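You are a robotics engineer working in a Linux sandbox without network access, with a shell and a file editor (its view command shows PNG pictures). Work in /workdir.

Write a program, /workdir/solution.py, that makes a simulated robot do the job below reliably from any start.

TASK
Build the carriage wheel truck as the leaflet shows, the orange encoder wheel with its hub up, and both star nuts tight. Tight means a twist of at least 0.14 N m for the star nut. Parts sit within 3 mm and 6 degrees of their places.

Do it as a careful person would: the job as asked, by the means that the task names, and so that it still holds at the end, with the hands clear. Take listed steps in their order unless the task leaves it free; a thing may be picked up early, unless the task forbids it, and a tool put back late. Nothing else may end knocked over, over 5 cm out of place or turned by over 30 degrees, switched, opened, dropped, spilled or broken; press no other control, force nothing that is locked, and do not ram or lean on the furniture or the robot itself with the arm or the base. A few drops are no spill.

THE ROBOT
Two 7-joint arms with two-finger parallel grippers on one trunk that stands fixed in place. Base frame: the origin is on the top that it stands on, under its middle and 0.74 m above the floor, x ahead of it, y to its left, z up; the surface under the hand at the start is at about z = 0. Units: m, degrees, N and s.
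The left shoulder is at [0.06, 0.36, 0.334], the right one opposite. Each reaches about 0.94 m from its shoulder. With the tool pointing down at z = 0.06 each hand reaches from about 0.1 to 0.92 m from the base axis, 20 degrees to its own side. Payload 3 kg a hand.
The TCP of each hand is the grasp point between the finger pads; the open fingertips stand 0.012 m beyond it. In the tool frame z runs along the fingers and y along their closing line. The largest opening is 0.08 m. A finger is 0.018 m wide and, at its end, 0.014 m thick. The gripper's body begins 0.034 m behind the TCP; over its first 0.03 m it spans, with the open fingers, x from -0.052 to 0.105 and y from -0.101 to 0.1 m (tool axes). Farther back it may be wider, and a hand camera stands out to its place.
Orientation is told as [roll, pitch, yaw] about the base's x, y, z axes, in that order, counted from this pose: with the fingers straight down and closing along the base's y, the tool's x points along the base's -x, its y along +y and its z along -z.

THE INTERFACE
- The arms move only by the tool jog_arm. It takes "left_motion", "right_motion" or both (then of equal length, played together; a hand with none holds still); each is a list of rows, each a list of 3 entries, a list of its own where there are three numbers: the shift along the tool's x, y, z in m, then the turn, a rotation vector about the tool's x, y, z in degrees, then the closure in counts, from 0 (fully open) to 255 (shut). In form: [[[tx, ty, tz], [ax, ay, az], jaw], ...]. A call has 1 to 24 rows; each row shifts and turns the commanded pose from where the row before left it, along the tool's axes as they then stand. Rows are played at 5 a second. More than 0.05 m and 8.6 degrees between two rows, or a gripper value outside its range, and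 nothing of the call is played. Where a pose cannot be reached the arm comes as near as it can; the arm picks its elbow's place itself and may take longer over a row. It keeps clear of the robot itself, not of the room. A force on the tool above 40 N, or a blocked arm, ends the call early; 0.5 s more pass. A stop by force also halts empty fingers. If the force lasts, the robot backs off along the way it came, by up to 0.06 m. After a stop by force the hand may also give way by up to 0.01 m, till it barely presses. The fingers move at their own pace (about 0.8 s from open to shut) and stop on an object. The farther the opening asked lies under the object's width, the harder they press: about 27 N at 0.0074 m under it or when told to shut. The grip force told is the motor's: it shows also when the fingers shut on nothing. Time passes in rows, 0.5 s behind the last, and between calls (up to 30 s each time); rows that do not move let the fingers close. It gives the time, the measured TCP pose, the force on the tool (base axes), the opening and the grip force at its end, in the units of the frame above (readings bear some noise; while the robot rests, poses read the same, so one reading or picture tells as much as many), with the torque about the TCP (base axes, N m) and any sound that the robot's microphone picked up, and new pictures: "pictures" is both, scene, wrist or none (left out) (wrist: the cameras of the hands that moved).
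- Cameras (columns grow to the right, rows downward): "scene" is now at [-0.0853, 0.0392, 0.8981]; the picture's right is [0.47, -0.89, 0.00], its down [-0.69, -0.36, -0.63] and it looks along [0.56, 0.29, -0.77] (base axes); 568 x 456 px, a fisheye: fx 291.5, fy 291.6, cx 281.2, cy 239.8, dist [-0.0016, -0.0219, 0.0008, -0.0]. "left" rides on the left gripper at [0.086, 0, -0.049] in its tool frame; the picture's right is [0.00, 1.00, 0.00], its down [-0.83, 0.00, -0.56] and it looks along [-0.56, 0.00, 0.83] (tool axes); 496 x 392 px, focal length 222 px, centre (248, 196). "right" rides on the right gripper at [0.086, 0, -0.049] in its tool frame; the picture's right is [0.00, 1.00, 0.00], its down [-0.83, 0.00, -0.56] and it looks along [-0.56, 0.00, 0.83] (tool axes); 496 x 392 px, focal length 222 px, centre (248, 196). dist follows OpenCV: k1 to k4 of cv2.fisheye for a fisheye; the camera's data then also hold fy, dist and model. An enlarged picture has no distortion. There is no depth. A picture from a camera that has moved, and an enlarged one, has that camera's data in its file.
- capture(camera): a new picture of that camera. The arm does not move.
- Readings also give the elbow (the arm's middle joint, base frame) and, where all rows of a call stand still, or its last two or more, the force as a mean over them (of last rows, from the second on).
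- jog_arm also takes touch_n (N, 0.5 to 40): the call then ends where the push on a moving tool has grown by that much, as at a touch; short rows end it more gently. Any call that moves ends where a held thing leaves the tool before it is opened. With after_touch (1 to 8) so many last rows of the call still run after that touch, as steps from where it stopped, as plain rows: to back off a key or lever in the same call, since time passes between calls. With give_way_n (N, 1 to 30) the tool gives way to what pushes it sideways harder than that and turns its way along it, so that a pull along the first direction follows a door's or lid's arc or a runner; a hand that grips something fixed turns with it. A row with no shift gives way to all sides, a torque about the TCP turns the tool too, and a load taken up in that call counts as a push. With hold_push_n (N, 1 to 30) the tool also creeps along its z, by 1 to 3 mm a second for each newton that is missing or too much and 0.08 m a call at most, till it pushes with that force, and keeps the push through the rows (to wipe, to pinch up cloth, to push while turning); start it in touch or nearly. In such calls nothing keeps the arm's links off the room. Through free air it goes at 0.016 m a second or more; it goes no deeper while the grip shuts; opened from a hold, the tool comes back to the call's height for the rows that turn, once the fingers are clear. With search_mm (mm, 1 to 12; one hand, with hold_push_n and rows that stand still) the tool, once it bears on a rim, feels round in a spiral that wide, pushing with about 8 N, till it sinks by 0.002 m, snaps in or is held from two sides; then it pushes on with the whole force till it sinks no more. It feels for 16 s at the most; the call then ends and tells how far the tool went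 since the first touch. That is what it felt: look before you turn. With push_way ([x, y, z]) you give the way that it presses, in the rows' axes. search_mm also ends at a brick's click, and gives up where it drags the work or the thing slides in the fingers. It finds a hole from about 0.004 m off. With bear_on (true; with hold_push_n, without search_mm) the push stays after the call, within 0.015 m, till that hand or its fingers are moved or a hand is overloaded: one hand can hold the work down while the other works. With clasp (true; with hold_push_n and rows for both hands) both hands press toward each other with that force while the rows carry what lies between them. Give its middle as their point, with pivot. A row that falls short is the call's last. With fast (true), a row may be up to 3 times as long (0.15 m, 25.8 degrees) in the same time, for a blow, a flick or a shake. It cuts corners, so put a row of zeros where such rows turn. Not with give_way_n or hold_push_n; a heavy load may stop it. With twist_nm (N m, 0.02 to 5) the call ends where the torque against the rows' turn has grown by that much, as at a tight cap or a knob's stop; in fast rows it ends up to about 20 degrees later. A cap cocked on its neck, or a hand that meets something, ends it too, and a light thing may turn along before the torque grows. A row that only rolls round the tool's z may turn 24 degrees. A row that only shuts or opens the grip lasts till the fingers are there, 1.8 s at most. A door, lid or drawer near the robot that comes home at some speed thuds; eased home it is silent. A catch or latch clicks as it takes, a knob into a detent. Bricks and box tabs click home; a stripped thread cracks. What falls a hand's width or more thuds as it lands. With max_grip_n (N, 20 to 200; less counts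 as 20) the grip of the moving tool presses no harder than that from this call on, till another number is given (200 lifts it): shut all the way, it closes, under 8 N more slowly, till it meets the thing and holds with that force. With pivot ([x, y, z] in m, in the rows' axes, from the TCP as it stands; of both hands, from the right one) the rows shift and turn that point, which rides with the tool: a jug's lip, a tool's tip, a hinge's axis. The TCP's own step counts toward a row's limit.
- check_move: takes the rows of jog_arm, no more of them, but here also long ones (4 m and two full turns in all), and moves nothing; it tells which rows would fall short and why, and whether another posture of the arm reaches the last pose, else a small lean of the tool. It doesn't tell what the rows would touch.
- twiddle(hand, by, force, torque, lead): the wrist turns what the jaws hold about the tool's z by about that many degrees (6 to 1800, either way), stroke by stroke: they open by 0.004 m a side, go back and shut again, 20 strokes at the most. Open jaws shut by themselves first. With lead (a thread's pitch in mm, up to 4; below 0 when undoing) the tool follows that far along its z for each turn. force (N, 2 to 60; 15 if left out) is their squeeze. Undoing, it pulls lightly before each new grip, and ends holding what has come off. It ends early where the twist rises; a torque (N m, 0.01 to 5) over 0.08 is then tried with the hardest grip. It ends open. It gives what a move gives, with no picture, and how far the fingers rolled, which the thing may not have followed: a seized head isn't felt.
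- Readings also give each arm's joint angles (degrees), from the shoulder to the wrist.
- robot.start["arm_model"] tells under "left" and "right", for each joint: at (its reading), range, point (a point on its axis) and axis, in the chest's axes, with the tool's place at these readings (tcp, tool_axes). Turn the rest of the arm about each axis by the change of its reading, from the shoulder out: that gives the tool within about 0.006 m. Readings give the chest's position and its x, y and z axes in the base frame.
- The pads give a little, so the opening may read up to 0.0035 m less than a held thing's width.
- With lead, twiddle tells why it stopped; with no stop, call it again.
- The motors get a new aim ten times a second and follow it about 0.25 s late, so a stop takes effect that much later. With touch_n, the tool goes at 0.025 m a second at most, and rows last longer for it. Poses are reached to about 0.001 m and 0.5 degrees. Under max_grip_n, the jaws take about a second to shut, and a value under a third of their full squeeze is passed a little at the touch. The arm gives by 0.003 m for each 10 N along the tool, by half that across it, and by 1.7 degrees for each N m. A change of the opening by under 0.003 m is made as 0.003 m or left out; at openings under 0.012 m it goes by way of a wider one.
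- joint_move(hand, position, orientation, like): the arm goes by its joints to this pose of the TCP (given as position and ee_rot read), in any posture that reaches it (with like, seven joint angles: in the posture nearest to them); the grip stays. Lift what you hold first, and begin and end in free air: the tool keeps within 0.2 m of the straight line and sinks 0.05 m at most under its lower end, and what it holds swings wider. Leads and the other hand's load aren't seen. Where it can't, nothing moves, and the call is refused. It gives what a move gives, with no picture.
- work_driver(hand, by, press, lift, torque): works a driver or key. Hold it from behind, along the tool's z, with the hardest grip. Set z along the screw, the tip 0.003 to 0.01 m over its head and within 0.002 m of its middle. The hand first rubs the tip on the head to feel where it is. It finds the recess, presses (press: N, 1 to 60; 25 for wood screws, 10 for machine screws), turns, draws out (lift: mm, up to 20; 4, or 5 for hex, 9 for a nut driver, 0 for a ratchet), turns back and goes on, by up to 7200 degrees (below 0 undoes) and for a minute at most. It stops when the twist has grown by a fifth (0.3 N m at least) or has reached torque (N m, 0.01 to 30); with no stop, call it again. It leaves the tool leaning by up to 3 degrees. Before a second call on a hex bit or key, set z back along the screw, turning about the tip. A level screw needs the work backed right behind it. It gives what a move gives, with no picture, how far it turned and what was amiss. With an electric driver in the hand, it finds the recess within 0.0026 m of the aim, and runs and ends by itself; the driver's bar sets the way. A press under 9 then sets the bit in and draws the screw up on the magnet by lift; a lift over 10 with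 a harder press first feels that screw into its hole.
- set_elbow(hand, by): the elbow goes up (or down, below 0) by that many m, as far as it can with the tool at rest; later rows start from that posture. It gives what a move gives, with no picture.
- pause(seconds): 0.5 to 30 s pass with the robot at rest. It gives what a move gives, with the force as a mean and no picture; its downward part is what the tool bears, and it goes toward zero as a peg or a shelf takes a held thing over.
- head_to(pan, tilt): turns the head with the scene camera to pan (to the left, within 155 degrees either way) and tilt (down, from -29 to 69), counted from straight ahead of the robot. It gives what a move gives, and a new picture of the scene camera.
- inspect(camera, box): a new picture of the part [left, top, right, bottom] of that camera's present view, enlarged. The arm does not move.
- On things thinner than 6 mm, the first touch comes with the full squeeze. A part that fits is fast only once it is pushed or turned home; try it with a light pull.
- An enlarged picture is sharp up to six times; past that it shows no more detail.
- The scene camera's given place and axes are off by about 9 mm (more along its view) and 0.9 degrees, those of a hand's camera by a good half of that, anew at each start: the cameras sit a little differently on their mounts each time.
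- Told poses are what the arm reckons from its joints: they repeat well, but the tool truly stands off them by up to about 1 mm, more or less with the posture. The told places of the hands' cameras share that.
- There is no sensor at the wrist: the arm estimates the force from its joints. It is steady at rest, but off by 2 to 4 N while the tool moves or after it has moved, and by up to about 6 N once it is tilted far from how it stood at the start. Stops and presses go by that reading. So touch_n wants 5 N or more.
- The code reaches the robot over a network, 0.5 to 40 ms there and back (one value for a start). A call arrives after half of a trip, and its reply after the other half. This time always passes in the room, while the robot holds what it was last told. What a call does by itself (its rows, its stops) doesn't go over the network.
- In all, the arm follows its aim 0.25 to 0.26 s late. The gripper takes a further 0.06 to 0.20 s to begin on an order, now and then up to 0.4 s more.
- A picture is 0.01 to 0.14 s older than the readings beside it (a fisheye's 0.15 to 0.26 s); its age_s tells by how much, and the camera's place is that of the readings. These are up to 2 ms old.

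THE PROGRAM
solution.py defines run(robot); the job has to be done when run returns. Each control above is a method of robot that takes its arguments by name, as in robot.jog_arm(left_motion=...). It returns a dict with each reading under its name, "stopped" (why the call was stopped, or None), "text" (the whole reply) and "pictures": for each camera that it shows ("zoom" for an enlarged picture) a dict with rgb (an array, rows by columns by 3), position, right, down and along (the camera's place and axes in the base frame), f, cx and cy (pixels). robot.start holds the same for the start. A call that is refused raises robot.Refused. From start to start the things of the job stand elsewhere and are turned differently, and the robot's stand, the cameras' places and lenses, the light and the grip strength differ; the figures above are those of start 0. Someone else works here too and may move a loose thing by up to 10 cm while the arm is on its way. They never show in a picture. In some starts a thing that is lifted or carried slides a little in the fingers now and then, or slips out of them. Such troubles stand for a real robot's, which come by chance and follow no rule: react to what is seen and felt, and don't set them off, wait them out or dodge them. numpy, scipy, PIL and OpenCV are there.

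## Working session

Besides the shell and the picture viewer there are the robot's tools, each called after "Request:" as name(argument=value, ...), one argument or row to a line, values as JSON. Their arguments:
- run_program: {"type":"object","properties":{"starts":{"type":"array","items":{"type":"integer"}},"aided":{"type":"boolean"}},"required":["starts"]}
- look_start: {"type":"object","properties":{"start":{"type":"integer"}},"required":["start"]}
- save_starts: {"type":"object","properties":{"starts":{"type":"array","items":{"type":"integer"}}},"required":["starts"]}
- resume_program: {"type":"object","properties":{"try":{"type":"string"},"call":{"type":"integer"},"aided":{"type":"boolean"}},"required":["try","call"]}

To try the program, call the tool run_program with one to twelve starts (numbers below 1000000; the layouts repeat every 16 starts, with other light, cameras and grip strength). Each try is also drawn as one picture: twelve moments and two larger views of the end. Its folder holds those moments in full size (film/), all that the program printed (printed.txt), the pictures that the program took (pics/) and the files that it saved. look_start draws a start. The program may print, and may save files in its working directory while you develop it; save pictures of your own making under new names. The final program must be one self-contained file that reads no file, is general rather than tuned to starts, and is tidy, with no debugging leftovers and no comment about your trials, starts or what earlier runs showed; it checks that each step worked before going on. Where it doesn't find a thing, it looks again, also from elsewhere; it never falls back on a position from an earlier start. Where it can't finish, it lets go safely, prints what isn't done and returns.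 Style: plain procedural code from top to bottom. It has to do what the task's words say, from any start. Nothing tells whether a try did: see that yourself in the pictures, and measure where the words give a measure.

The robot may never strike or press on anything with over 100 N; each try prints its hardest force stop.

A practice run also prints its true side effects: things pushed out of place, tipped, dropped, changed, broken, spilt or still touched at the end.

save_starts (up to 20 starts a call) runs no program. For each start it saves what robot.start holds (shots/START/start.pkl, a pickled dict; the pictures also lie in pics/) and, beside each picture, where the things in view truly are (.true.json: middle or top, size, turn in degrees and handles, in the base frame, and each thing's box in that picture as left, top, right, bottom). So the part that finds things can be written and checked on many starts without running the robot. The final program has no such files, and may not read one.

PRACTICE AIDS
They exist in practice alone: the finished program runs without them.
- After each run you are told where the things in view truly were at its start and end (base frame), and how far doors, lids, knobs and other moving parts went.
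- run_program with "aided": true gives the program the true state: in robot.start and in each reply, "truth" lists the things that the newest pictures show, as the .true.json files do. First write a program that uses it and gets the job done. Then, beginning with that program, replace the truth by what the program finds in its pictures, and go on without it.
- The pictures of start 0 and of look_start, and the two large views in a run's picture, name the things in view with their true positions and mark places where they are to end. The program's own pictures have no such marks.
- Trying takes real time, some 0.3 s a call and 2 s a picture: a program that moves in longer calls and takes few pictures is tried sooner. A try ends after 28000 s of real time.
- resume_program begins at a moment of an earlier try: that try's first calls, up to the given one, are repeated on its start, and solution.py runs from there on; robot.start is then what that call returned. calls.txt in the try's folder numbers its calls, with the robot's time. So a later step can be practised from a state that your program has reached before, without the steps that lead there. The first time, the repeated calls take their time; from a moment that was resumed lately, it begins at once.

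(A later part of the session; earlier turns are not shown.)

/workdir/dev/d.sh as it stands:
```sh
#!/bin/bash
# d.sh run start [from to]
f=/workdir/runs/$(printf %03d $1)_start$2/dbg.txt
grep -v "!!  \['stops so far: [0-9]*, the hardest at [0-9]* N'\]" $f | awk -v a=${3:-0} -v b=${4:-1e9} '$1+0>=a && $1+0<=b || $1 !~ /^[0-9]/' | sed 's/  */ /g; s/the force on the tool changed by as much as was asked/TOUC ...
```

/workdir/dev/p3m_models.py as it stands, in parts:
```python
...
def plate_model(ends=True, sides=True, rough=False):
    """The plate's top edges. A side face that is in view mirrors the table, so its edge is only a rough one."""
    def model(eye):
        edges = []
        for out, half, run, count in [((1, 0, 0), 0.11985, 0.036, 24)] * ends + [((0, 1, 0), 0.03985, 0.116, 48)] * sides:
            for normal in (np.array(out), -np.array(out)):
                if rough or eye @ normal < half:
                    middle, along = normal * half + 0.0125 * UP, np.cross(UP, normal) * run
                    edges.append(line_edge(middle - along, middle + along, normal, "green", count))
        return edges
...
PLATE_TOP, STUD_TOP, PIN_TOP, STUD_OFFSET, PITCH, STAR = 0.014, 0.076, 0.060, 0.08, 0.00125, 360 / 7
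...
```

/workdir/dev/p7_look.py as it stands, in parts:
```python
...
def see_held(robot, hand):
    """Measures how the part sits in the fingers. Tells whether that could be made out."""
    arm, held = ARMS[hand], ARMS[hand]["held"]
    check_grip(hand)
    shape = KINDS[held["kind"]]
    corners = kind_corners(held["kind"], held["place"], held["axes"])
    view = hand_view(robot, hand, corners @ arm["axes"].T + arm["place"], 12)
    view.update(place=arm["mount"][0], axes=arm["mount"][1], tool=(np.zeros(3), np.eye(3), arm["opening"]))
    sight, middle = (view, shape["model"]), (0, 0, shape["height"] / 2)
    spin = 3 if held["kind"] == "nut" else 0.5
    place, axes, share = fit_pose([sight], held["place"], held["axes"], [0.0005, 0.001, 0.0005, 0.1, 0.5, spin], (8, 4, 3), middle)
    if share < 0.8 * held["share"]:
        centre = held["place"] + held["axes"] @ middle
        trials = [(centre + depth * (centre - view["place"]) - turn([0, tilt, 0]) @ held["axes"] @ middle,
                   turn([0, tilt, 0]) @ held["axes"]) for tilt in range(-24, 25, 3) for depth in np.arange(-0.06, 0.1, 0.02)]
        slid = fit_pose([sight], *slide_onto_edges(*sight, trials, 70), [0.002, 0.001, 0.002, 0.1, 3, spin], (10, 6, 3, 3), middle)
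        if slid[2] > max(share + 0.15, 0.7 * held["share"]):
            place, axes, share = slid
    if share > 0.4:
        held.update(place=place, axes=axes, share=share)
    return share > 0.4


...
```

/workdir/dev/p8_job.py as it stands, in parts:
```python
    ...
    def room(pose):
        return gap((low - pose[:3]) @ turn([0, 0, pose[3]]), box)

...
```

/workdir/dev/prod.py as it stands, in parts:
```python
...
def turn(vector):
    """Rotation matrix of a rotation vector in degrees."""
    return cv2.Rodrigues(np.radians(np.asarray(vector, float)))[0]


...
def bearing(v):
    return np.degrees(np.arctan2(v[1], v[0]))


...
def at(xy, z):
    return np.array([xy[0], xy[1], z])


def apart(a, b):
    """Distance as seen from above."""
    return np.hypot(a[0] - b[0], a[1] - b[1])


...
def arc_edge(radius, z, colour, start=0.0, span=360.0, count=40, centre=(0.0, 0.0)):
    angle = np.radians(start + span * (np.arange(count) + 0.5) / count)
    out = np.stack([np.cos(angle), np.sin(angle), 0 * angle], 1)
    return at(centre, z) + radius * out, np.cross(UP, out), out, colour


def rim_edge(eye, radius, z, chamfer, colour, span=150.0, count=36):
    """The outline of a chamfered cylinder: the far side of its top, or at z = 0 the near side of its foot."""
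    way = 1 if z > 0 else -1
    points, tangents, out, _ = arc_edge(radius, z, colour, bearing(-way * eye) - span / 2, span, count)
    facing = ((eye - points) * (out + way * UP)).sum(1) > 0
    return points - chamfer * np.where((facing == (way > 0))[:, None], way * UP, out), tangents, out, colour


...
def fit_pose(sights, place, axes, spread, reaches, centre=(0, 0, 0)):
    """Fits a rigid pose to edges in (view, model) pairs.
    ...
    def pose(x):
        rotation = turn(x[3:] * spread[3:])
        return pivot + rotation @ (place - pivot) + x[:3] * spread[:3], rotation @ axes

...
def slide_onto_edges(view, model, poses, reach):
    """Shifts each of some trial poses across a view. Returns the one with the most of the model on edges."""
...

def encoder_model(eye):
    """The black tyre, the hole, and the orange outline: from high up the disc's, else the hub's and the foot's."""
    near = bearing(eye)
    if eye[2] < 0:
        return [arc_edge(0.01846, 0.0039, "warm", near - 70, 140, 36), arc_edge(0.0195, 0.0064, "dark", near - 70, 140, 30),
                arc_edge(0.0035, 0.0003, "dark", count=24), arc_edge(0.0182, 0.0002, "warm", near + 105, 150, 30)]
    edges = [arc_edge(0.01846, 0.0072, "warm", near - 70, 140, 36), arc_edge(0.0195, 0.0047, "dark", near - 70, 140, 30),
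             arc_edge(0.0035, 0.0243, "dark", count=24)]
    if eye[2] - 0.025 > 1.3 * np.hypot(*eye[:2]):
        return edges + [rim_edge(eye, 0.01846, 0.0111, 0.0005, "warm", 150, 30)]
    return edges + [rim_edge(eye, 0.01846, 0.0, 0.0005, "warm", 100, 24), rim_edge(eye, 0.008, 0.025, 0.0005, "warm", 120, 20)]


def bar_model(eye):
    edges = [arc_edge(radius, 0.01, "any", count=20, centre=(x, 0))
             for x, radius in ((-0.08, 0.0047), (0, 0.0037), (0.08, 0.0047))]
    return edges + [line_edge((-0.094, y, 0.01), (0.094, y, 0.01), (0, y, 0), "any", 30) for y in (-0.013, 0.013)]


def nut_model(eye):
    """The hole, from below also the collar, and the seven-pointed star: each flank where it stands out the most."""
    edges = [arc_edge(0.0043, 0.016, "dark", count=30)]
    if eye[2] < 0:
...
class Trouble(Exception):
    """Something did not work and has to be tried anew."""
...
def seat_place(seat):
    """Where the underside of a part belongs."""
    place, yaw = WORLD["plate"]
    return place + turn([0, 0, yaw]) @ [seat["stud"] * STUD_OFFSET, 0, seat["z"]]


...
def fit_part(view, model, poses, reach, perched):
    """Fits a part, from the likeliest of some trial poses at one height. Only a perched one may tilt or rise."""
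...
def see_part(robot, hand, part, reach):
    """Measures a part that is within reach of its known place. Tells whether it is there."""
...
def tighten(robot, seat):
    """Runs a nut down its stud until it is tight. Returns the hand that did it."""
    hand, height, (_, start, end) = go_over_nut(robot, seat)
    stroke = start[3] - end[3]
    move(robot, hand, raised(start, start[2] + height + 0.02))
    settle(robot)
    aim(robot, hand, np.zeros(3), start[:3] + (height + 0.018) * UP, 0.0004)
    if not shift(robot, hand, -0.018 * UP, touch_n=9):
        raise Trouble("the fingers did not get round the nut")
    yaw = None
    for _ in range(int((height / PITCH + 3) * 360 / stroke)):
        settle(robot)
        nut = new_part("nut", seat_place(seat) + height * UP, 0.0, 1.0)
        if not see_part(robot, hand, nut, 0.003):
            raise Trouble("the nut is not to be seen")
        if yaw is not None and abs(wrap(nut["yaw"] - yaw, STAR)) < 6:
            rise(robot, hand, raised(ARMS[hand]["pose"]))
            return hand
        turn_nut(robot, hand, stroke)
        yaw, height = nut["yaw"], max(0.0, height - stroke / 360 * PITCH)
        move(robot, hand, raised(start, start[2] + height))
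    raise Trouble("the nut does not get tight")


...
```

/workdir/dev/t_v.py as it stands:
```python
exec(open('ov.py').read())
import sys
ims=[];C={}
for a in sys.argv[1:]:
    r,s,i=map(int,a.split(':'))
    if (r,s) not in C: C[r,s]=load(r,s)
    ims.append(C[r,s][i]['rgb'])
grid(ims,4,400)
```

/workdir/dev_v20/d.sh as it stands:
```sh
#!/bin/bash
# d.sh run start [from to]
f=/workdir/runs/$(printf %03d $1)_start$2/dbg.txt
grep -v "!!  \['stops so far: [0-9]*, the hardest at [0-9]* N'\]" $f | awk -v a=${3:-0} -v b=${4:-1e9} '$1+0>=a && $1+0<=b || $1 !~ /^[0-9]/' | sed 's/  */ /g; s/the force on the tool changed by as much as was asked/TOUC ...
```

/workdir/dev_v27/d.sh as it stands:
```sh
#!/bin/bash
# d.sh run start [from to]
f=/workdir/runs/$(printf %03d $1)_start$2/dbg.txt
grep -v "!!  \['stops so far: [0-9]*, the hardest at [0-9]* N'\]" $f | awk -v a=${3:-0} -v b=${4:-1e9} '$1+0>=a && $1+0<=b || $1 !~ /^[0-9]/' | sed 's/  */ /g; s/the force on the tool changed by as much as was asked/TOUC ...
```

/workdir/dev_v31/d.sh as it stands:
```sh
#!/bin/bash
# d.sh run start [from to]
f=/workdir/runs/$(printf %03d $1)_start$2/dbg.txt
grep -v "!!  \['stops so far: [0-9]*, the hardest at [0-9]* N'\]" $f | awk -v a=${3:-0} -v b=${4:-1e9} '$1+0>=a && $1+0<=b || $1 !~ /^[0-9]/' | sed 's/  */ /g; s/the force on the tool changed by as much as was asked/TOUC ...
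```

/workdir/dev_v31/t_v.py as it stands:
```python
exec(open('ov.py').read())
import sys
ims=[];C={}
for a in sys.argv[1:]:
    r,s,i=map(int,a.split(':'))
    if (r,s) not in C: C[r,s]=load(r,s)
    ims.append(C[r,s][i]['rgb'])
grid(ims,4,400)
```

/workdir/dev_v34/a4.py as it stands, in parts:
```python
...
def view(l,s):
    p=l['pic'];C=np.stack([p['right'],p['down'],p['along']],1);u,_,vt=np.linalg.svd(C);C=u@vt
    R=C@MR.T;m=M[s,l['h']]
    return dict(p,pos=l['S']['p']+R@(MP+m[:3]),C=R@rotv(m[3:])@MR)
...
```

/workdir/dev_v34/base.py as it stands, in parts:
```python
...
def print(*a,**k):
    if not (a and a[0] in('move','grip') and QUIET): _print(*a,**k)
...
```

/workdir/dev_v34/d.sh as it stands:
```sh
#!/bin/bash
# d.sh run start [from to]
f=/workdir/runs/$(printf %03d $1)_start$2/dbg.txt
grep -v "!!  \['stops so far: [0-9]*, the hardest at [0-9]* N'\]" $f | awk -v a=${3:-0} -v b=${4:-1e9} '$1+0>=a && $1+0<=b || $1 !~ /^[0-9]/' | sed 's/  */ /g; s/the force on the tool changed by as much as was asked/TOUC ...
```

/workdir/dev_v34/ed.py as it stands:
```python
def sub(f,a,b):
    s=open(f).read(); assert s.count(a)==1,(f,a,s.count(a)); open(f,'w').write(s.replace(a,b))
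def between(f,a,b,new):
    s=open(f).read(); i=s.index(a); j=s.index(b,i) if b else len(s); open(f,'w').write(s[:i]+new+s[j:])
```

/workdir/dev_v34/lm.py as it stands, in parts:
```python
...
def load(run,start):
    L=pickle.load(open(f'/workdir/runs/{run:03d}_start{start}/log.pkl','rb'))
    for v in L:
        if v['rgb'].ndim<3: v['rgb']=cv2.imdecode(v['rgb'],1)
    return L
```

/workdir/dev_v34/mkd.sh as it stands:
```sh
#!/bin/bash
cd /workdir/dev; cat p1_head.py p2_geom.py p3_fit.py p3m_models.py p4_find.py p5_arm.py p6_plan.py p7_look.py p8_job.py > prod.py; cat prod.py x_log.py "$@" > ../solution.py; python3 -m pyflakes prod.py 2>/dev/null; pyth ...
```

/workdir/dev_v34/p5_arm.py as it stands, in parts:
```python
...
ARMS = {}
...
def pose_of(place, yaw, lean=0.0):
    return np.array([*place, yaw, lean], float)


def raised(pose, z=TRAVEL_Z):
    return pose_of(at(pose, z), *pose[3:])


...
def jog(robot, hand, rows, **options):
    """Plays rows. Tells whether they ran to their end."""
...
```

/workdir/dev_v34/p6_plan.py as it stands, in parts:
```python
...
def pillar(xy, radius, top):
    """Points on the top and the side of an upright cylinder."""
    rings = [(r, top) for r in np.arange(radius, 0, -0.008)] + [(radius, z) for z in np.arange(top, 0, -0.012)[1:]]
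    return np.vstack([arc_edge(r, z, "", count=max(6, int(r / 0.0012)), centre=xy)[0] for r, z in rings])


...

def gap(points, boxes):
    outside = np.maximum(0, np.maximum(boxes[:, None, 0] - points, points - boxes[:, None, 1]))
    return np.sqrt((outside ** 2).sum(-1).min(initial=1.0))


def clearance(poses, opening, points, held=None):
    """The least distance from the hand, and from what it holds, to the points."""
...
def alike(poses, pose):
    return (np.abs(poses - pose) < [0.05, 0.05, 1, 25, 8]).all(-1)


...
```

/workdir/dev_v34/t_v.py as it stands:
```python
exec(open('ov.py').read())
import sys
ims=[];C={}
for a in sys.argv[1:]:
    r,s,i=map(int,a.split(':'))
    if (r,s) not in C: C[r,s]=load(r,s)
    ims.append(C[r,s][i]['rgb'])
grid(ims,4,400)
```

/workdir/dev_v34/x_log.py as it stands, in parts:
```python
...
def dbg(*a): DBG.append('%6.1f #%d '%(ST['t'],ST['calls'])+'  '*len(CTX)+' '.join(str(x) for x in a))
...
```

```bash
cd /workdir/dev; echo == 67; W=200 ./d.sh 35 67 325 420; W=200 ./d.sh 35 67 735 830; echo == 68; W=200 ./d.sh 35 68 352 410;  W=200 ./d.sh 35 68 525 560
```

```text
== 67
 339.6 #357 goto left [120.8 85.7 135.0 y-139.9 l15.0] of 41 checks 40 elbows [[-16, 37, 57], [-8, -44, 62]]
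 340.6 #359 plate left [175.15 137.3 0.77] 130.39 v72 sh 0.74 0.75
 343.6 #361 goto left [147.0 -184.0 25.0 y-110.9 l0.0] of 76 checks 41 elbows [[19, 19, 59], [-8, -44, 62]]
 344.6 #363 stock 73 enc(148,-184)1.7
 344.6 #364 part True encoder [ 147.13 -184.04 -0.24] -0.2 v74 sh 1.00
 347.4 #368 part True encoder [ 147.26 -184.18 0.08] -0.2 v75 sh 0.99
 349.2 #370 aim [ 0.44 -0.32 0.22]
 353.6 #374 held True [ 0.29 0.02 24.95] lean -0.1 skew -0.00 w 0.0144 v76 sh 0.97
 356.1 #377 put_on left ('encoder', 0)
 356.1 #377 thread_on left ('encoder', 0)
 356.1 #440 goto left None of 21 checks 105 elbows [[18, 20, 59], [-8, -44, 62]]
 356.1 #440 >>> Trouble: the stud is out of reach with this grip.
 356.1 #440 recover
 358.5 #441 put_down left
 360.7 #443 goto left [360.0 -0.2 24.9 y-80.2 l-0.1] of 21 checks 106 elbows [[18, 29, 63], [-8, -44, 62]]
 363.6 #445 !! ['row 7 (left hand): TOUCH'] [('[360.5 -1.0 24.9 y-80.1 l0.0]', 0.0144, [0.8, 0.7, 0.7])]
 363.6 #445 let_go left
 365.7 #448 fill ('encoder', 0)
 365.7 #448 pick ('encoder', 0)
 365.7 #448 look_about
 378.4 #455 goto right [221.7 176.0 135.0 y40.4 l0.0] of 58 checks 109 elbows [[1, 34, 66], [11, -19, 61]]
 379.4 #457 plate right [174.33 136.04 0.57] 130.09 v77 sh 0.62 0.62
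 381.2 #459 goto right [360.0 -0.0 25.0 y80.2 l0.0] of 86 checks 110 elbows [[2, 34, 66], [15, -26, 63]]
 382.2 #461 stock 78 enc(361,-2)1.6 nut(331,108)1.6 nut(238,-87)1.3
 382.2 #462 part True encoder [360.31 -1.93 -0. ] 0.0 v79 sh 0.98
 385.2 #466 part True encoder [360.22 -2.01 0.31] -0.0 v80 sh 1.00
 387.0 #468 aim [0.38 0.01 0.09]
 391.2 #472 held True [-0.05 0.02 24.84] lean -0.2 skew 0.00 w 0.0152 v81 sh 0.97
 392.9 #475 put_on right ('encoder', 0)
 392.9 #475 thread_on right ('encoder', 0)
 394.8 #477 goto right [174.4 135.9 54.4 y92.0 l-0.2] of 21 checks 112 elbows [[1, 34, 66], [11, -21, 62]]
 395.8 #479 held True [-0.09 0.02 24.94] lean -0.3 skew -0.00 w 0.0152 v82 sh 0.95
 397.6 #482 held True [-0.01 0.04 24.93] lean -0.5 skew -0.00 w 0.0152 v83 sh 0.93
 397.6 #483 stays True [ 0.23 -0.18 -0.2 ] v84 sh 0.50
 401.1 #487 aim [-0.04 -0.04 0.4 ]
 402.6 #488 lowered [174.8 135.9 79.0 y91.9 l-0.2] to 78.7
 403.6 #490 held True [ 0.01 0.03 24.92] lean -0.5 skew -0.00 w 0.0152 v85 sh 0.92
 405.6 #491 lowered [175.0 135.8 54.4 y91.9 l-0.2] to 54.4
 405.6 #491 let_go right
 409.4 #496 goto right [221.1 174.5 135.0 y40.1 l0.0] of 58 checks 114 elbows [[2, 34, 66], [12, -19, 61]]
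 410.4 #498 plate right [174.49 136.17 0.5 ] 130.05 v86 sh 0.60 0.60
 410.4 #499 seat encoder 0.93 v87 sh 0.82
 410.4 #499 fill ('bar', 0)
 410.4 #499 pick ('bar', 0)
 410.4 #499 look_about
 414.2 #502 goto right [437.0 257.0 14.0 y111.0 l0.0] of 1 checks 115 elbows [[2, 34, 66], [23, -13, 50]]
 415.2 #504 stock 88 nut(335,129)2.7 bar(437,256)4.0
 415.2 #505 part True bar [438.43 256.83 0.15] 110.9 v89 sh 1.00
 418.6 #509 part True bar [438.26 256.73 0.23] 110.9 v90 sh 0.93
 418.6 #509 aim [ 0.44 -0.33 -0.73]
 749.3 #740 goto right [221.5 177.2 135.0 y40.8 l0.0] of 58 checks 131 elbows [[-2, 37, 65], [12, -19, 60]]
 750.3 #742 plate right [174.73 136.93 0.47] 130.47 v129 sh 0.49 0.49
 752.3 #744 goto right [238.0 -87.0 17.0 y86.9 l0.0] of 84 checks 132 elbows [[-2, 37, 65], [7, -34, 66]]
 753.3 #746 stock 130 nut(233,-96)1.8
 753.3 #747 part True nut [229.6 -92. -0.22] 37.1 v131 sh 0.88
 756.7 #751 part True nut [229.57 -91.62 -0.37] 37.4 v132 sh 0.88
 756.7 #751 aim [-0.07 0.12 0.17]
 761.2 #755 held True [-0.02 0.03 17.37] lean -0.5 skew -49.41 w 0.0312 v133 sh 0.89
 763.1 #758 put_on right ('nut', 1)
 763.1 #758 thread_on right ('nut', 1)
 763.1 #779 goto right None of 21 checks 154 elbows [[-2, 37, 65], [7, -34, 66]]
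 763.1 #779 >>> Trouble: the stud is out of reach with this grip.
 763.1 #779 recover
 764.5 #780 put_down right
 765.7 #782 goto right [330.0 -60.2 17.4 y78.0 l-0.5] of 21 checks 155 elbows [[-2, 37, 65], [12, -29, 65]]
 768.9 #784 !! ['row 7 (right hand): TOUCH'] [('[328.8 -59.1 17.0 y78.0 l-0.7]', 0.0312, [-0.9, -2.4, 3.5])]
 768.9 #784 let_go right
 770.9 #787 fill ('nut', 1)
 770.9 #787 pick ('nut', 1)
 770.9 #787 look_about
 785.1 #794 goto left [121.4 86.1 135.0 y-139.5 l15.0] of 40 checks 158 elbows [[0, 37, 65], [-4, -40, 64]]
 786.1 #796 plate left [175.42 138.33 0.62] 130.83 v134 sh 0.66 0.67
 788.3 #798 goto left [330.0 -60.0 19.9 y-87.3 l30.0] of 88 checks 159 elbows [[21, 19, 56], [-4, -40, 64]]
 789.3 #800 stock 135 nut(333,-58)1.8
 789.3 #801 part True nut [328.79 -58.45 0.43] 29.1 v136 sh 0.98
 793.4 #805 part True nut [328.79 -58.73 0.45] 29.1 v137 sh 0.82
 795.3 #807 aim [ 0.07 -0.09 -0.75]
 800.2 #811 held True [-10.23 -0.01 17.89] lean 29.9 skew 116.32 w 0.0308 v138 sh 0.88
 802.0 #814 put_on left ('nut', 1)
 802.0 #814 thread_on left ('nut', 1)
 805.9 #816 goto left [123.2 198.8 86.2 y-53.6 l29.9] of 9 checks 161 elbows [[-13, 32, 60], [-4, -40, 64]]
 806.9 #818 held True [-9.96 0.06 17.85] lean 29.5 skew 116.80 w 0.0308 v139 sh 0.72
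 808.7 #821 held True [-9.93 0.1 17.87] lean 29.3 skew 117.09 w 0.0308 v140 sh 0.77
 808.7 #822 stays True [ 0.25 -0.55 0.48] v141 sh 0.94
 814.1 #828 aim [ 0.19 0.1 -0.17]
 815.8 #829 !! ['row 5 (left hand): TOUCH'] [('[123.3 198.8 90.9 y-53.4 l29.4]', 0.0308, [1.0, -1.7, 1.6])]
 816.5 #830 lowered [123.3 198.8 90.9 y-53.5 l29.5] to 89.7
 817.5 #832 held True [-10.05 0.15 18.03] lean 29.0 skew 117.46 w 0.0308 v142 sh 0.67
 817.5 #832 let_go left
 819.6 #835 tighten ('nut', 1)
 824.3 #838 goto left [122.5 87.2 135.0 y-139.2 l15.0] of 40 checks 163 elbows [[-11, 37, 61], [-4, -40, 64]]
 825.3 #840 plate left [175.77 138.37 0.63] 130.68 v143 sh 0.67 0.67
 825.3 #841 seat nut 7.60 v144 sh 0.85
 829.8 #843 goto left [123.6 199.0 82.5 y-115.6 l30.0] of 11 checks 164 elbows [[-14, 30, 58], [-4, -40, 64]]
== 68
 360.4 #419 goto right [249.0 107.0 135.0 y178.1 l0.0] of 60 checks 102 elbows [[-11, 56, 52], [12, -23, 63]]
 361.4 #421 plate right [294.93 107.27 0.68] 87.80 v72 sh 0.47 0.47
 365.7 #429 goto right [10.5 -225.9 27.8 y65.3 l45.0] of 23 checks 109 elbows [[-11, 56, 52], [5, -33, 66]]
 366.7 #431 stock 73 enc(21,-228)1.5
 366.7 #432 part True encoder [ 21.15 -227.83 0.14] -4.1 v74 sh 0.98
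 370.6 #436 part False encoder [ 21.15 -227.83 0.14] -4.1 v75 sh 0.45
 370.6 #436 >>> Trouble: the encoder is no longer there.
 370.6 #436 recover
 372.6 #439 fill ('encoder', 0)
 372.6 #439 pick ('encoder', 0)
 372.6 #439 look_about
 377.5 #442 goto right [249.1 108.0 135.0 y177.8 l0.0] of 60 checks 111 elbows [[-11, 56, 52], [12, -23, 62]]
 378.5 #444 plate right [295.18 107.08 0.81] 87.79 v76 sh 0.49 0.49
 383.0 #454 goto right [21.2 -227.8 28.0 y61.4 l45.0] of 21 checks 120 elbows [[-11, 56, 52], [6, -33, 66]]
 384.0 #456 stock 77 enc(22,-228)1.5
 384.0 #457 part True encoder [ 21.42 -227.81 0.17] -4.4 v78 sh 0.97
 387.2 #461 part False encoder [ 21.42 -227.81 0.17] -4.4 v79 sh 0.45
 387.2 #461 >>> Trouble: the encoder is no longer there.
 387.2 #461 recover
 389.2 #464 fill ('encoder', 0)
 389.2 #464 pick ('encoder', 0)
 389.2 #464 look_about
 401.8 #471 goto left [349.8 108.8 135.0 y-2.2 l0.0] of 52 checks 123 elbows [[13, 36, 65], [-7, -44, 62]]
 402.8 #473 plate left [295.16 106.65 0.43] 88.19 v80 sh 0.67 0.67
 525.3 #607 held True [ 0.98 0.08 13.79] lean 0.2 skew 0.43 w 0.0258 v100 sh 0.92
 526.7 #608 lowered [295.2 105.9 69.2 y-92.0 l0.2] to 69.2
 526.7 #608 let_go left
 531.7 #613 goto left [349.6 108.8 135.0 y-1.9 l0.0] of 52 checks 162 elbows [[22, 47, 60], [12, -27, 64]]
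 532.8 #615 plate left [295.23 106.99 0.4 ] 88.09 v101 sh 0.71 0.71
 532.8 #616 seat bar 0.03 v102 sh 0.82
 532.8 #616 fill ('nut', -1)
 532.8 #616 pick ('nut', -1)
 532.8 #616 look_about
 537.5 #619 goto left [144.5 -40.9 17.0 y-63.1 l0.0] of 37 checks 163 elbows [[28, 32, 58], [12, -27, 64]]
 538.6 #621 stock 103 nut(141,-43)2.8
 538.6 #622 part True nut [139.17 -43.07 0.02] 20.9 v104 sh 0.92
 541.8 #626 part False nut [139.17 -43.07 0.02] 20.9 v105 sh 0.00
 541.8 #626 >>> Trouble: the nut is no longer there.
 541.8 #626 recover
 543.9 #629 fill ('nut', -1)
 543.9 #629 pick ('nut', -1)
 543.9 #629 look_about
```

```bash
cd /workdir/dev; export OMP_NUM_THREADS=1; W=230 ./d.sh 35 62 735 782 | tail -22;  W=230 ./d.sh 35 62 885 1030; python3 t_v.py 35:62:131 35:62:132 35:62:133 35:62:134 35:62:135 35:62:136 35:62:137 35:62:138 35:68:75
```

```text
 737.1 #683 aim [-0.07 0.19 0.07]
 738.8 #684 !! ['row 5 (left hand): TOUCH'] [('[277.7 37.6 88.9 y-160.8 l14.5]', 0.0313, [1.3, 0.4, 0.3])]
 739.6 #685 lowered [277.7 37.6 88.9 y-160.7 l14.5] to 87.6
 740.6 #687 held True [-4.63 0.1 18.08] lean 14.4 skew 9.69 w 0.0313 v127 sh 0.89
 740.6 #687 let_go left
 742.8 #690 tighten ('nut', 1)
 748.3 #693 goto left [224.6 -44.2 135.0 y-72.0 l0.0] of 44 checks 73 elbows [[1, 24, 63], [-12, -56, 52]]
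 749.3 #695 plate left [201.13 13.44 0.36] 18.02 v128 sh 0.44 0.44
 749.3 #696 seat nut 8.03 v129 sh 0.92
 753.5 #698 goto left [277.2 38.2 79.4 y-139.6 l0.0] of 141 checks 74 elbows [[-1, 22, 62], [-12, -56, 52]]
 767.3 #714 aim [0.09 0.22 0.51]
 769.8 #717 part True nut [277.54 37.63 70.2 ] 2.9 v130 sh 0.87
 886.6 #790 aim [-0.16 -0.16 0.13]
 889.1 #793 part True nut [282.64 43.87 66.54] 20.8 v141 sh 0.83
 901.9 #800 part True nut [282.73 43.87 65.95] 46.4 v142 sh 0.92
 914.4 #807 part True nut [282.7 44.09 65.8 ] 21.1 v143 sh 0.84
 928.8 #814 part True nut [282.85 43.97 65.02] 46.6 v144 sh 0.90
 941.2 #821 part True nut [282.72 44.04 64.61] 20.6 v145 sh 0.81
 953.2 #828 part True nut [282.92 43.98 64.05] 45.6 v146 sh 0.92
 966.0 #835 part True nut [282.7 43.91 63.63] 20.2 v147 sh 0.81
 978.3 #842 part True nut [283.11 43.8 63.26] 44.9 v148 sh 0.91
 991.1 #849 part True nut [282.83 43.9 62.85] 20.5 v149 sh 0.77
1003.1 #856 part True nut [282.98 43.83 62.31] 5.1 v150 sh 0.79
1015.7 #863 part True nut [283.02 43.86 62.2 ] 3.7 v151 sh 0.76
1018.4 #867 goto left [231.4 -38.3 135.0 y-70.8 l0.0] of 44 checks 79 elbows [[-2, 22, 62], [-12, -56, 52]]
1019.5 #869 plate left [206.7 18.2 0.47] 19.32 v152 sh 0.44 0.44
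1019.5 #870 seat nut 0.14 v153 sh 0.78
1019.5 #870 recover
1027.7 #874 >>> The truck is built and both star nuts are tight.
```

View /workdir/pics/m.png

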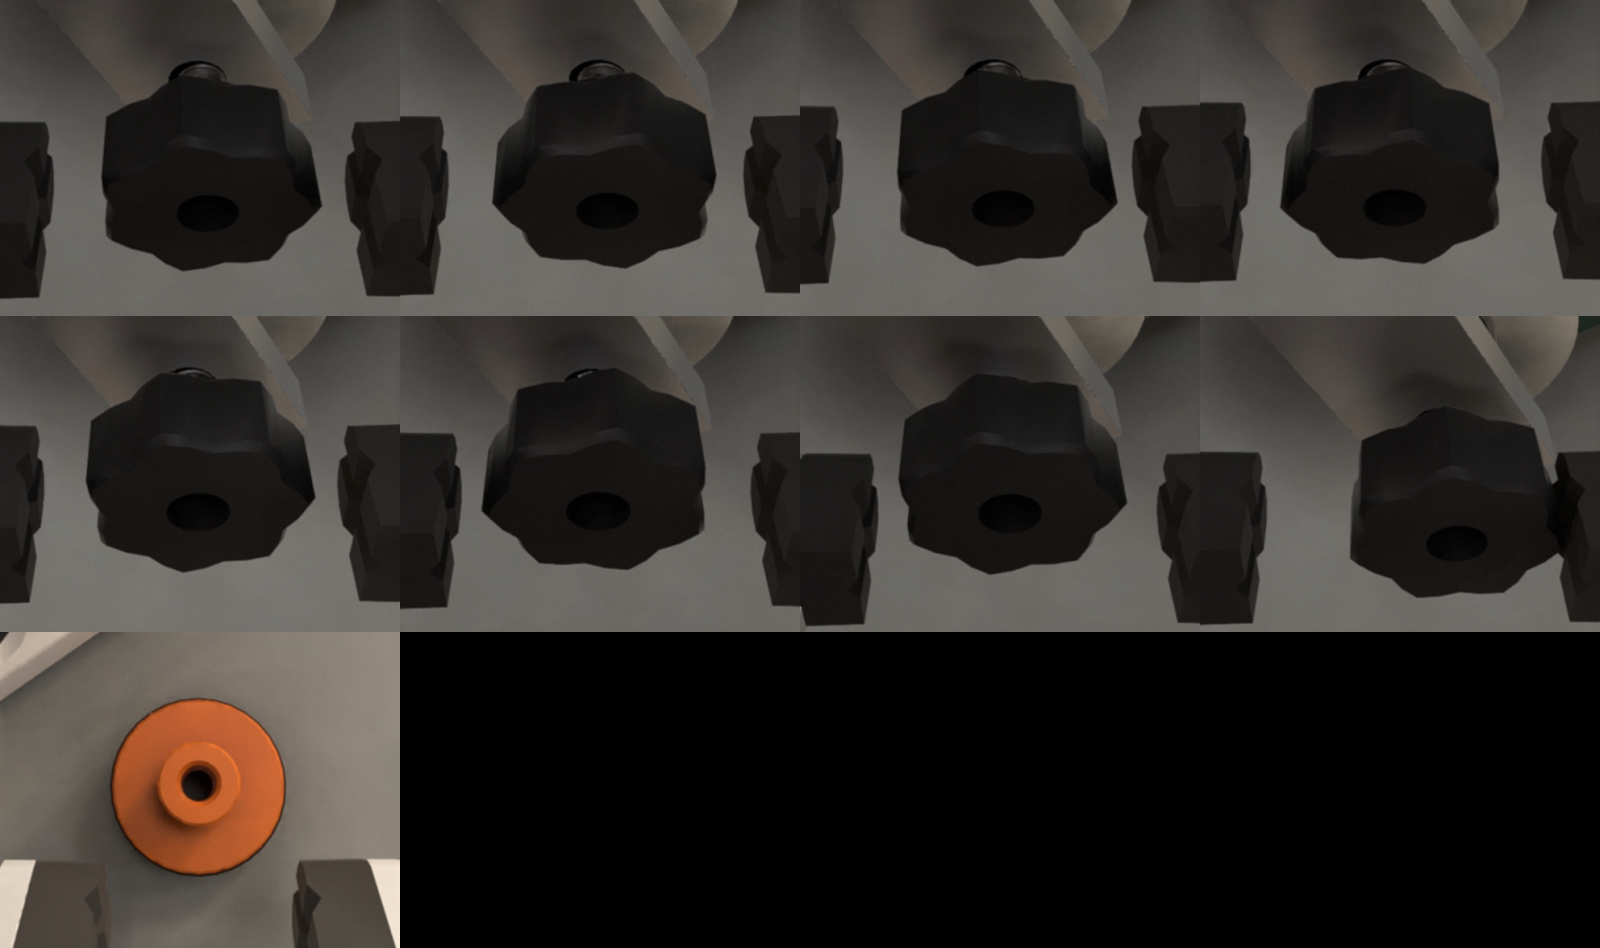

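```bash
cd /workdir/dev; cat > e41.py <<'EOF'
from ed import *
between('p3m_models.py','def encoder_model(eye):','def bar_model(eye):','''def encoder_model(eye):
    """The hole, the black tyre where it shows, and the orange outline as it is from below, from above or aslant."""
    near, slope = bearing(eye), (eye[2] - 0.025) / np.hypot(*eye[:2])

    def tyre(inner_z, outer_z):
        return [arc_edge(0.01846, inner_z, "warm", near - 70, 140, 36),
                arc_edge(0.0195, outer_z, "dark", near - 70, 140, 30)]

    if eye[2] < 0:
        return tyre(0.0039, 0.0064) + [arc_edge(0.0035, 0.0003, "dark", count=24),
                                       arc_edge(0.0182, 0.0002, "warm", near + 105, 150, 30)]
    edges = [arc_edge(0.0035, 0.0243, "dark", count=24)]
    if slope > 5:
        return edges + [arc_edge(0.01846, 0.0106, "warm", count=60)]
    edges += tyre(0.0072, 0.0047)
    if slope > 1.3:
        return edges + [rim_edge(eye, 0.01846, 0.0111, 0.0005, "warm", 150, 30)]
    return edges + [rim_edge(eye, 0.01846, 0.0, 0.0005, "warm", 100, 24),
                    rim_edge(eye, 0.008, 0.025, 0.0005, "warm", 120, 20)]


''')
sub('p8_job.py','''        if not see_part(robot, hand, nut, 0.003):
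            raise Trouble("the nut is not to be seen")
''','''        if not see_part(robot, hand, nut, 0.003) or apart(nut["place"], seat_place(seat)) > 0.003:
            raise Trouble("the nut is no longer in the middle of the fingers")
''')
EOF
cat ed.py; PYTHONPATH=. python3 e41.py; ./mkd.sh; grep -n "def bar_model" -B6 -A2 p3m_models.py; awk 'length>120{print FILENAME":"FNR": "$0}' p[1-8]*.py
cat > t_e.py <<'EOF'
exec(open('prod.py').read());from lm import *
L=load(35,68)
for i in (74,75,79):
    v=L[i];p=np.array([.0213,-.2278,0]);r=fit_part(v,encoder_model,[(p,np.eye(3))],0.003,False);e=v['place']-p;print(i,r[0]*1e3,r[2],(e[2]-.025)/np.hypot(*e[:2]))
EOF
python3 t_e.py
python3 - <<'EOF'
import re,glob,numpy as np
# distance of the nut from its seat during tightening
for f in sorted(glob.glob('/workdir/runs/03[15]_start*/dbg.txt')):
    pl=None;out=[];cur=[]
    for l in open(f):
        m=re.search(r'plate \w+ \[\s*([-\d.]+)\s+([-\d.]+)\s+[-\d.]+\s*\] ([-\d.]+)',l)
        if m:
            pl=[float(x) for x in m.groups()]
            if cur: out.append('%.1f'%max(cur));cur=[]
        m=re.search(r'part True nut \[\s*([-\d.]+)\s+([-\d.]+)\s+([-\d.]+)',l)
        if m and float(m[3])>55:
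            a=np.radians(pl[2]);d=np.array([float(m[1]),float(m[2])])-pl[:2]
            cur.append(min(np.hypot(*(d-s*80*np.array([np.cos(a),np.sin(a)]))) for s in(-1,1)))
    print(f[14:25],out,end='; ')
EOF
```

```text
def sub(f,a,b):
    s=open(f).read(); assert s.count(a)==1,(f,a,s.count(a)); open(f,'w').write(s.replace(a,b))
def between(f,a,b,new):
    s=open(f).read(); i=s.index(a); j=s.index(b,i) if b else len(s); open(f,'w').write(s[:i]+new+s[j:])
1800 prod.py
61-    if slope > 1.3:
62-        return edges + [rim_edge(eye, 0.01846, 0.0111, 0.0005, "warm", 150, 30)]
63-    return edges + [rim_edge(eye, 0.01846, 0.0, 0.0005, "warm", 100, 24),
64-                    rim_edge(eye, 0.008, 0.025, 0.0005, "warm", 120, 20)]
65-
66-
67:def bar_model(eye):
68-    edges = [arc_edge(radius, 0.01, "any", count=20, centre=(x, 0))
69-             for x, radius in ((-0.08, 0.0047), (0, 0.0037), (0.08, 0.0047))]
p3m_models.py:22:         for out, half, run, count in [((1, 0, 0), 0.11985, 0.036, 24)] * ends + [((0, 1, 0), 0.03985, 0.116, 48)] * sides:
p3m_models.py:106:         free = ~np.any([(r < radius - 0.0005) & (z > low + 0.0003) & (z < high - 0.0003) for radius, low, high in drums], (0, 1))
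p5_arm.py:127:     return jog(robot, hand, [[(np.asarray(way) @ arm["axes"] / count).tolist(), [0, 0, 0], arm["jaw"]]] * count, **options)
p6_plan.py:66:         points += [pillar(seat_place(dict(stud=stud, z=0)), 0.004, STUD_TOP if stud else PIN_TOP) for stud in (-1, 0, 1)]
p6_plan.py:75:     return np.array([[[-0.010, y, -0.008], [0.010, y + 0.013, 0.012]], [[-0.010, -y - 0.013, -0.008], [0.010, -y, 0.012]],
p6_plan.py:76:                      [[-0.012, y, -0.036], [0.012, y + 0.026, -0.008]], [[-0.012, -y - 0.026, -0.036], [0.012, -y, -0.008]],
p6_plan.py:77:                      [[-0.028, -0.105, -0.17], [0.028, 0.105, -0.034]], [[-0.055, -0.022, -0.10], [0.108, 0.022, -0.044]],
p6_plan.py:117:     return crowding + wrist + ((angle + 25) / 130) ** 2 + abs(pose[4]) / 20 + 1.5 * alike(ARMS[hand]["shunned"], pose).sum()
p7_look.py:204:     small = dict({key: view[key] for key in ("place", "axes", "tool")}, **{key: view[key] / 2 for key in ("f", "cx", "cy")},
p7_look.py:250:     place, axes, share = fit_pose([sight], held["place"], held["axes"], [0.0005, 0.001, 0.0005, 0.1, 0.5, spin], (8, 4, 3), middle)
p7_look.py:254:                    turn([0, tilt, 0]) @ held["axes"]) for tilt in range(-24, 25, 3) for depth in np.arange(-0.06, 0.1, 0.02)]
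p7_look.py:255:         slid = fit_pose([sight], *slide_onto_edges(*sight, trials, 70), [0.002, 0.001, 0.002, 0.1, 3, spin], (10, 6, 3, 3), middle)
p8_job.py:71:         if room(goal) > 0.015 and clearance([raised(goal, 0.014), raised(goal, 0.014) + pose_of((0, 0, 0), 180)], 0.038, points) > 0.015:
74 [ 2.11550572e+01 -2.27844349e+02  1.81974326e-01] 1.0 8.963165010387474
75 [ 2.09136661e+01 -2.27868308e+02  1.29332025e-01] 0.9880952380952381 63.718394084737206
79 [ 2.09982689e+01 -2.27699126e+02  1.11082581e-01] 0.9642857142857143 44.40045069811709
031_start48 ['4.2', '3.7']; 031_start49 ['0.9', '1.2']; 031_start50 ['1.2', '1.2']; 031_start51 []; 031_start52 ['2.2', '3.5']; 031_start53 ['1.3', '1.6']; 031_start54 ['4.8', '0.8']; 031_start55 ['3.3', '0.9']; 031_start56 ['1.8', '1.4']; 031_start57 ['1.6', '0.7']; 031_start58 ['3.0', '0.7']; 031_start59 ['1.1', '0.5']; 035_start60 ['0.7', '1.4']; 035_start61 ['1.2', '0.6']; 035_start62 ['4.6', '3.8', '0.9']; 035_start63 ['0.7', '0.4']; 035_start64 ['0.9', '0.5']; 035_start65 ['0.5', '0.6']; 035_start66 ['2.9', '0.7']; 035_start67 ['1.1', '1.3']; 035_start68 ['0.8', '0.8']; 035_start69 ['0.5', '0.9']; 035_start70 ['3.6', '0.8']; 035_start71 ['0.7', '0.6']; 
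```

```bash
cd /workdir/dev; python3 - <<'EOF'
import re,glob,numpy as np
for f in ['031_start48','031_start52','031_start54','031_start55','035_start70','035_start62','035_start66']:
    pl=None;cur=[];print(f)
    for l in open('/workdir/runs/'+f+'/dbg.txt'):
        m=re.search(r'plate \w+ \[\s*([-\d.]+)\s+([-\d.]+)\s+[-\d.]+\s*\] ([-\d.]+)',l)
        if m:
            old=pl;pl=[float(x) for x in m.groups()]
            if cur: print('  ',g,' '.join(cur),'plate moved',np.round(np.array(pl)-old,1));cur=[]
        m=re.search(r'goto (\w+ \[.*?\])',l)
        if m and not cur: g=m[1]
        m=re.search(r'part True nut \[\s*([-\d.]+)\s+([-\d.]+)\s+([-\d.]+)\s*\] ([-\d.]+)',l)
        if m and float(m[3])>55:
            a=np.radians(pl[2]);d=np.array([float(m[1]),float(m[2])])-pl[:2]
            cur.append('%.1f'%min(np.hypot(*(d-s*80*np.array([np.cos(a),np.sin(a)]))) for s in(-1,1)))
EOF
```

```text
031_start48
   right [318.4 8.1 79.5 y16.4 l0.0] 1.8 1.6 3.3 3.2 2.4 1.7 4.2 3.5 2.0 0.5 0.4 0.3 2.4 2.1 1.4 2.3 2.3 2.6 plate moved [-1.2 -0.6 -1.3]
   right [313.9 167.2 79.7 y25.7 l0.0] 1.6 1.5 2.4 2.2 2.0 2.2 3.2 1.3 0.6 1.4 0.5 1.5 3.5 3.7 1.1 1.8 2.0 3.1 plate moved [-0.   2.4 -0.6]
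031_start52
   right [291.4 25.6 79.0 y20.5 l0.0] 0.6 0.7 0.3 0.6 0.4 0.3 0.1 1.6 1.6 1.3 2.2 2.1 2.1 1.2 1.2 1.2 1.4 1.2 1.2 plate moved [-0.3 -1.8 -0.2]
   right [296.9 183.4 79.1 y27.9 l0.0] 0.6 0.5 1.0 3.5 2.7 2.1 2.1 2.1 2.0 2.5 2.2 1.8 1.9 1.8 1.7 1.8 1.6 1.6 plate moved [ 1.   0.  -0.6]
031_start54
   right [301.0 -152.0 79.2 y2.2 l0.0] 1.0 0.5 0.8 0.7 0.9 1.2 0.8 1.0 1.3 1.4 1.5 1.4 1.6 1.9 1.7 1.1 1.3 4.8 plate moved [-2.8  0.2 -1.5]
   right [301.2 7.6 79.3 y18.2 l0.0] 0.2 0.8 0.1 0.5 0.4 0.4 0.3 0.2 0.0 0.2 0.3 0.2 0.3 0.3 0.2 0.1 0.3 0.3 plate moved [ 0.4  0.4 -0. ]
031_start55
   right [268.3 -23.6 79.6 y19.7 l0.0] 1.6 0.9 0.9 0.8 1.1 0.9 1.0 0.9 1.1 0.8 1.3 0.6 1.3 0.5 1.8 1.4 1.9 3.3 3.3 plate moved [-0.6 -1.7 -1.2]
   left [263.2 134.1 79.4 y-131.6 l0.0] 0.7 0.6 0.5 0.6 0.5 0.5 0.7 0.9 0.8 0.8 0.5 0.7 0.7 0.9 0.7 0.7 0.4 0.5 plate moved [-0.4 -0.4  0.2]
035_start70
   right [300.3 -151.9 79.4 y2.3 l0.0] 0.5 0.9 0.5 1.0 1.1 1.2 1.0 1.3 1.4 1.4 1.0 1.1 2.2 2.2 1.6 3.6 1.6 1.8 1.8 plate moved [-0.9  0.7 -0.5]
   right [300.4 8.9 79.5 y18.3 l0.0] 0.8 0.3 0.3 0.3 0.6 0.3 0.6 0.4 0.3 0.2 0.7 0.2 0.1 0.1 0.3 0.3 0.3 0.4 0.2 plate moved [ 0.   0.  -0.1]
035_start62
   right [125.0 -12.9 79.6 y40.8 l0.0] 0.7 0.6 0.4 0.5 1.2 2.3 1.4 1.5 1.5 0.9 2.6 2.6 2.3 1.8 3.3 4.6 4.3 3.8 1.1 plate moved [ 0.3 -0.1 -0.6]
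   left [277.2 38.2 79.4 y-139.6 l0.0] 0.7 0.5 0.1 1.1 2.1 3.8 3.8 2.8 plate moved [5.8 4.6 1.2]
   left [282.5 44.4 79.4 y-168.4 l0.0] 0.5 0.6 0.4 0.6 0.4 0.6 0.5 0.9 0.6 0.7 0.8 plate moved [-0.2  0.1  0.1]
035_start66
   right [278.5 -73.7 79.4 y14.1 l0.0] 0.7 1.0 0.7 1.0 1.0 1.1 0.9 1.9 2.1 1.2 2.9 1.8 0.8 0.8 2.4 2.2 1.0 1.7 2.1 plate moved [-1.   0.6 -0.8]
   right [282.5 86.9 79.6 y25.0 l0.0] 0.7 0.3 0.6 0.6 0.3 0.5 0.4 0.5 0.5 0.5 0.3 0.6 0.3 0.4 0.3 0.3 0.2 0.3 plate moved [-0.3 -0.2  0.1]
```

```bash
cd /workdir/dev; cat > e42.py <<'EOF'
from ed import *
sub('p8_job.py','''        if not see_part(robot, hand, nut, 0.003) or apart(nut["place"], seat_place(seat)) > 0.003:
            raise Trouble("the nut is no longer in the middle of the fingers")
''','''        if not see_part(robot, hand, nut, 0.003):
            raise Trouble("the nut is not seen in the middle of the fingers")
''')
sub('p3m_models.py','''    def model(eye):
        edges = []
        for out, half, run, count in [((1, 0, 0), 0.11985, 0.036, 24)] * ends + [((0, 1, 0), 0.03985, 0.116, 48)] * sides:
''','''    faces = [((1, 0, 0), 0.11985, 0.036, 24)] * ends + [((0, 1, 0), 0.03985, 0.116, 48)] * sides

    def model(eye):
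        edges = []
        for out, half, run, count in faces:
''')
sub('p3m_models.py','''        free = ~np.any([(r < radius - 0.0005) & (z > low + 0.0003) & (z < high - 0.0003) for radius, low, high in drums], (0, 1))
''','''        within = [(r < radius - 0.0005) & (z > low + 0.0003) & (z < high - 0.0003) for radius, low, high in drums]
        free = ~np.any(within, (0, 1))
''')
sub('p5_arm.py','''    return jog(robot, hand, [[(np.asarray(way) @ arm["axes"] / count).tolist(), [0, 0, 0], arm["jaw"]]] * count, **options)
''','''    row = [(way @ arm["axes"] / count).tolist(), [0, 0, 0], arm["jaw"]]
    return jog(robot, hand, [row] * count, **options)
''')
sub('p6_plan.py','''        points += [pillar(seat_place(dict(stud=stud, z=0)), 0.004, STUD_TOP if stud else PIN_TOP) for stud in (-1, 0, 1)]
''','''        for stud, top in ((-1, STUD_TOP), (0, PIN_TOP), (1, STUD_TOP)):
            points.append(pillar(seat_place(dict(stud=stud, z=0)), 0.004, top))
''')
between('p6_plan.py','    return np.array([[[-0.010, y, -0.008]','def gap(','''    return np.array([[[-0.010, y, -0.008], [0.010, y + 0.013, 0.012]],
                     [[-0.010, -y - 0.013, -0.008], [0.010, -y, 0.012]],
                     [[-0.012, y, -0.036], [0.012, y + 0.026, -0.008]],
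                     [[-0.012, -y - 0.026, -0.036], [0.012, -y, -0.008]],
                     [[-0.028, -0.105, -0.17], [0.028, 0.105, -0.034]],
                     [[-0.055, -0.022, -0.10], [0.108, 0.022, -0.044]],
                     [[-0.055, -0.055, -0.30], [0.055, 0.055, -0.10]]])


''')
sub('p6_plan.py','''    return crowding + wrist + ((angle + 25) / 130) ** 2 + abs(pose[4]) / 20 + 1.5 * alike(ARMS[hand]["shunned"], pose).sum()
''','''    setbacks = alike(ARMS[hand]["shunned"], pose).sum()
    return crowding + wrist + ((angle + 25) / 130) ** 2 + abs(pose[4]) / 20 + 1.5 * setbacks
''')
sub('p7_look.py','''    small = dict({key: view[key] for key in ("place", "axes", "tool")}, **{key: view[key] / 2 for key in ("f", "cx", "cy")},
                 rgb=cv2.resize(view["rgb"], None, fx=0.5, fy=0.5, interpolation=cv2.INTER_AREA))
''','''    small = dict(rgb=cv2.resize(view["rgb"], None, fx=0.5, fy=0.5, interpolation=cv2.INTER_AREA), f=view["f"] / 2,
                 cx=view["cx"] / 2, cy=view["cy"] / 2, place=view["place"], axes=view["axes"], tool=view["tool"])
''')
between('p7_look.py','''    place, axes, share = fit_pose([sight], held["place"]''','''        if slid[2] >''','''    snug, wide = [0.0005, 0.001, 0.0005, 0.1, 0.5, spin], [0.002, 0.001, 0.002, 0.1, 3, spin]
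    place, axes, share = fit_pose([sight], held["place"], held["axes"], snug, (8, 4, 3), middle)
    if share < 0.8 * held["share"]:
        centre = held["place"] + held["axes"] @ middle
        tilts = [turn([0, tilt, 0]) @ held["axes"] for tilt in range(-24, 25, 3)]
        trials = [(centre + depth * (centre - view["place"]) - tilted @ middle, tilted)
                  for tilted in tilts for depth in np.arange(-0.06, 0.1, 0.02)]
        slid = fit_pose([sight], *slide_onto_edges(*sight, trials, 70), wide, (10, 6, 3, 3), middle)
''')
sub('p8_job.py','''        if room(goal) > 0.015 and clearance([raised(goal, 0.014), raised(goal, 0.014) + pose_of((0, 0, 0), 180)], 0.038, points) > 0.015:
''','''        grasps = [pose_of(at(goal, 0.014), goal[3] + side) for side in (0, 180)]
        if room(goal) > 0.015 and clearance(grasps, 0.038, points) > 0.015:
''')
EOF
PYTHONPATH=. python3 e42.py; ./mkd.sh; awk 'length>120{print FILENAME":"FNR": "$0}' p[1-8]*.py; grep -n "shift(robot" p*.py | grep -v prod | cut -c1-150
```

```text
1812 prod.py
p5_arm.py:123:def shift(robot, hand, way, step=0.004, **options):
p5_arm.py:138:        shift(robot, hand, 0.65 * miss)
p8_job.py:96:        shift(robot, hand, -0.014 * UP, touch_n=7)
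p8_job.py:121:            shift(robot, hand, goal[:3] - ARMS[hand]["place"], touch_n=9)
p8_job.py:149:        if not shift(robot, hand, poses[2][:3] - ARMS[hand]["place"], touch_n=9):
p8_job.py:258:    shift(robot, hand, grasp[:3] - arm["place"], touch_n=9)
p8_job.py:318:        shift(robot, hand, (z - before) * UP, step, touch_n=10)
p8_job.py:359:        shift(robot, hand, (clear - arm["place"][2]) * UP)
p8_job.py:410:            shift(robot, hand, -0.026 * UP, touch_n=7)
p8_job.py:516:    if not shift(robot, hand, -0.018 * UP, touch_n=9):
p8_job.py:620:                shift(robot, hand, 0.09 * UP)
```

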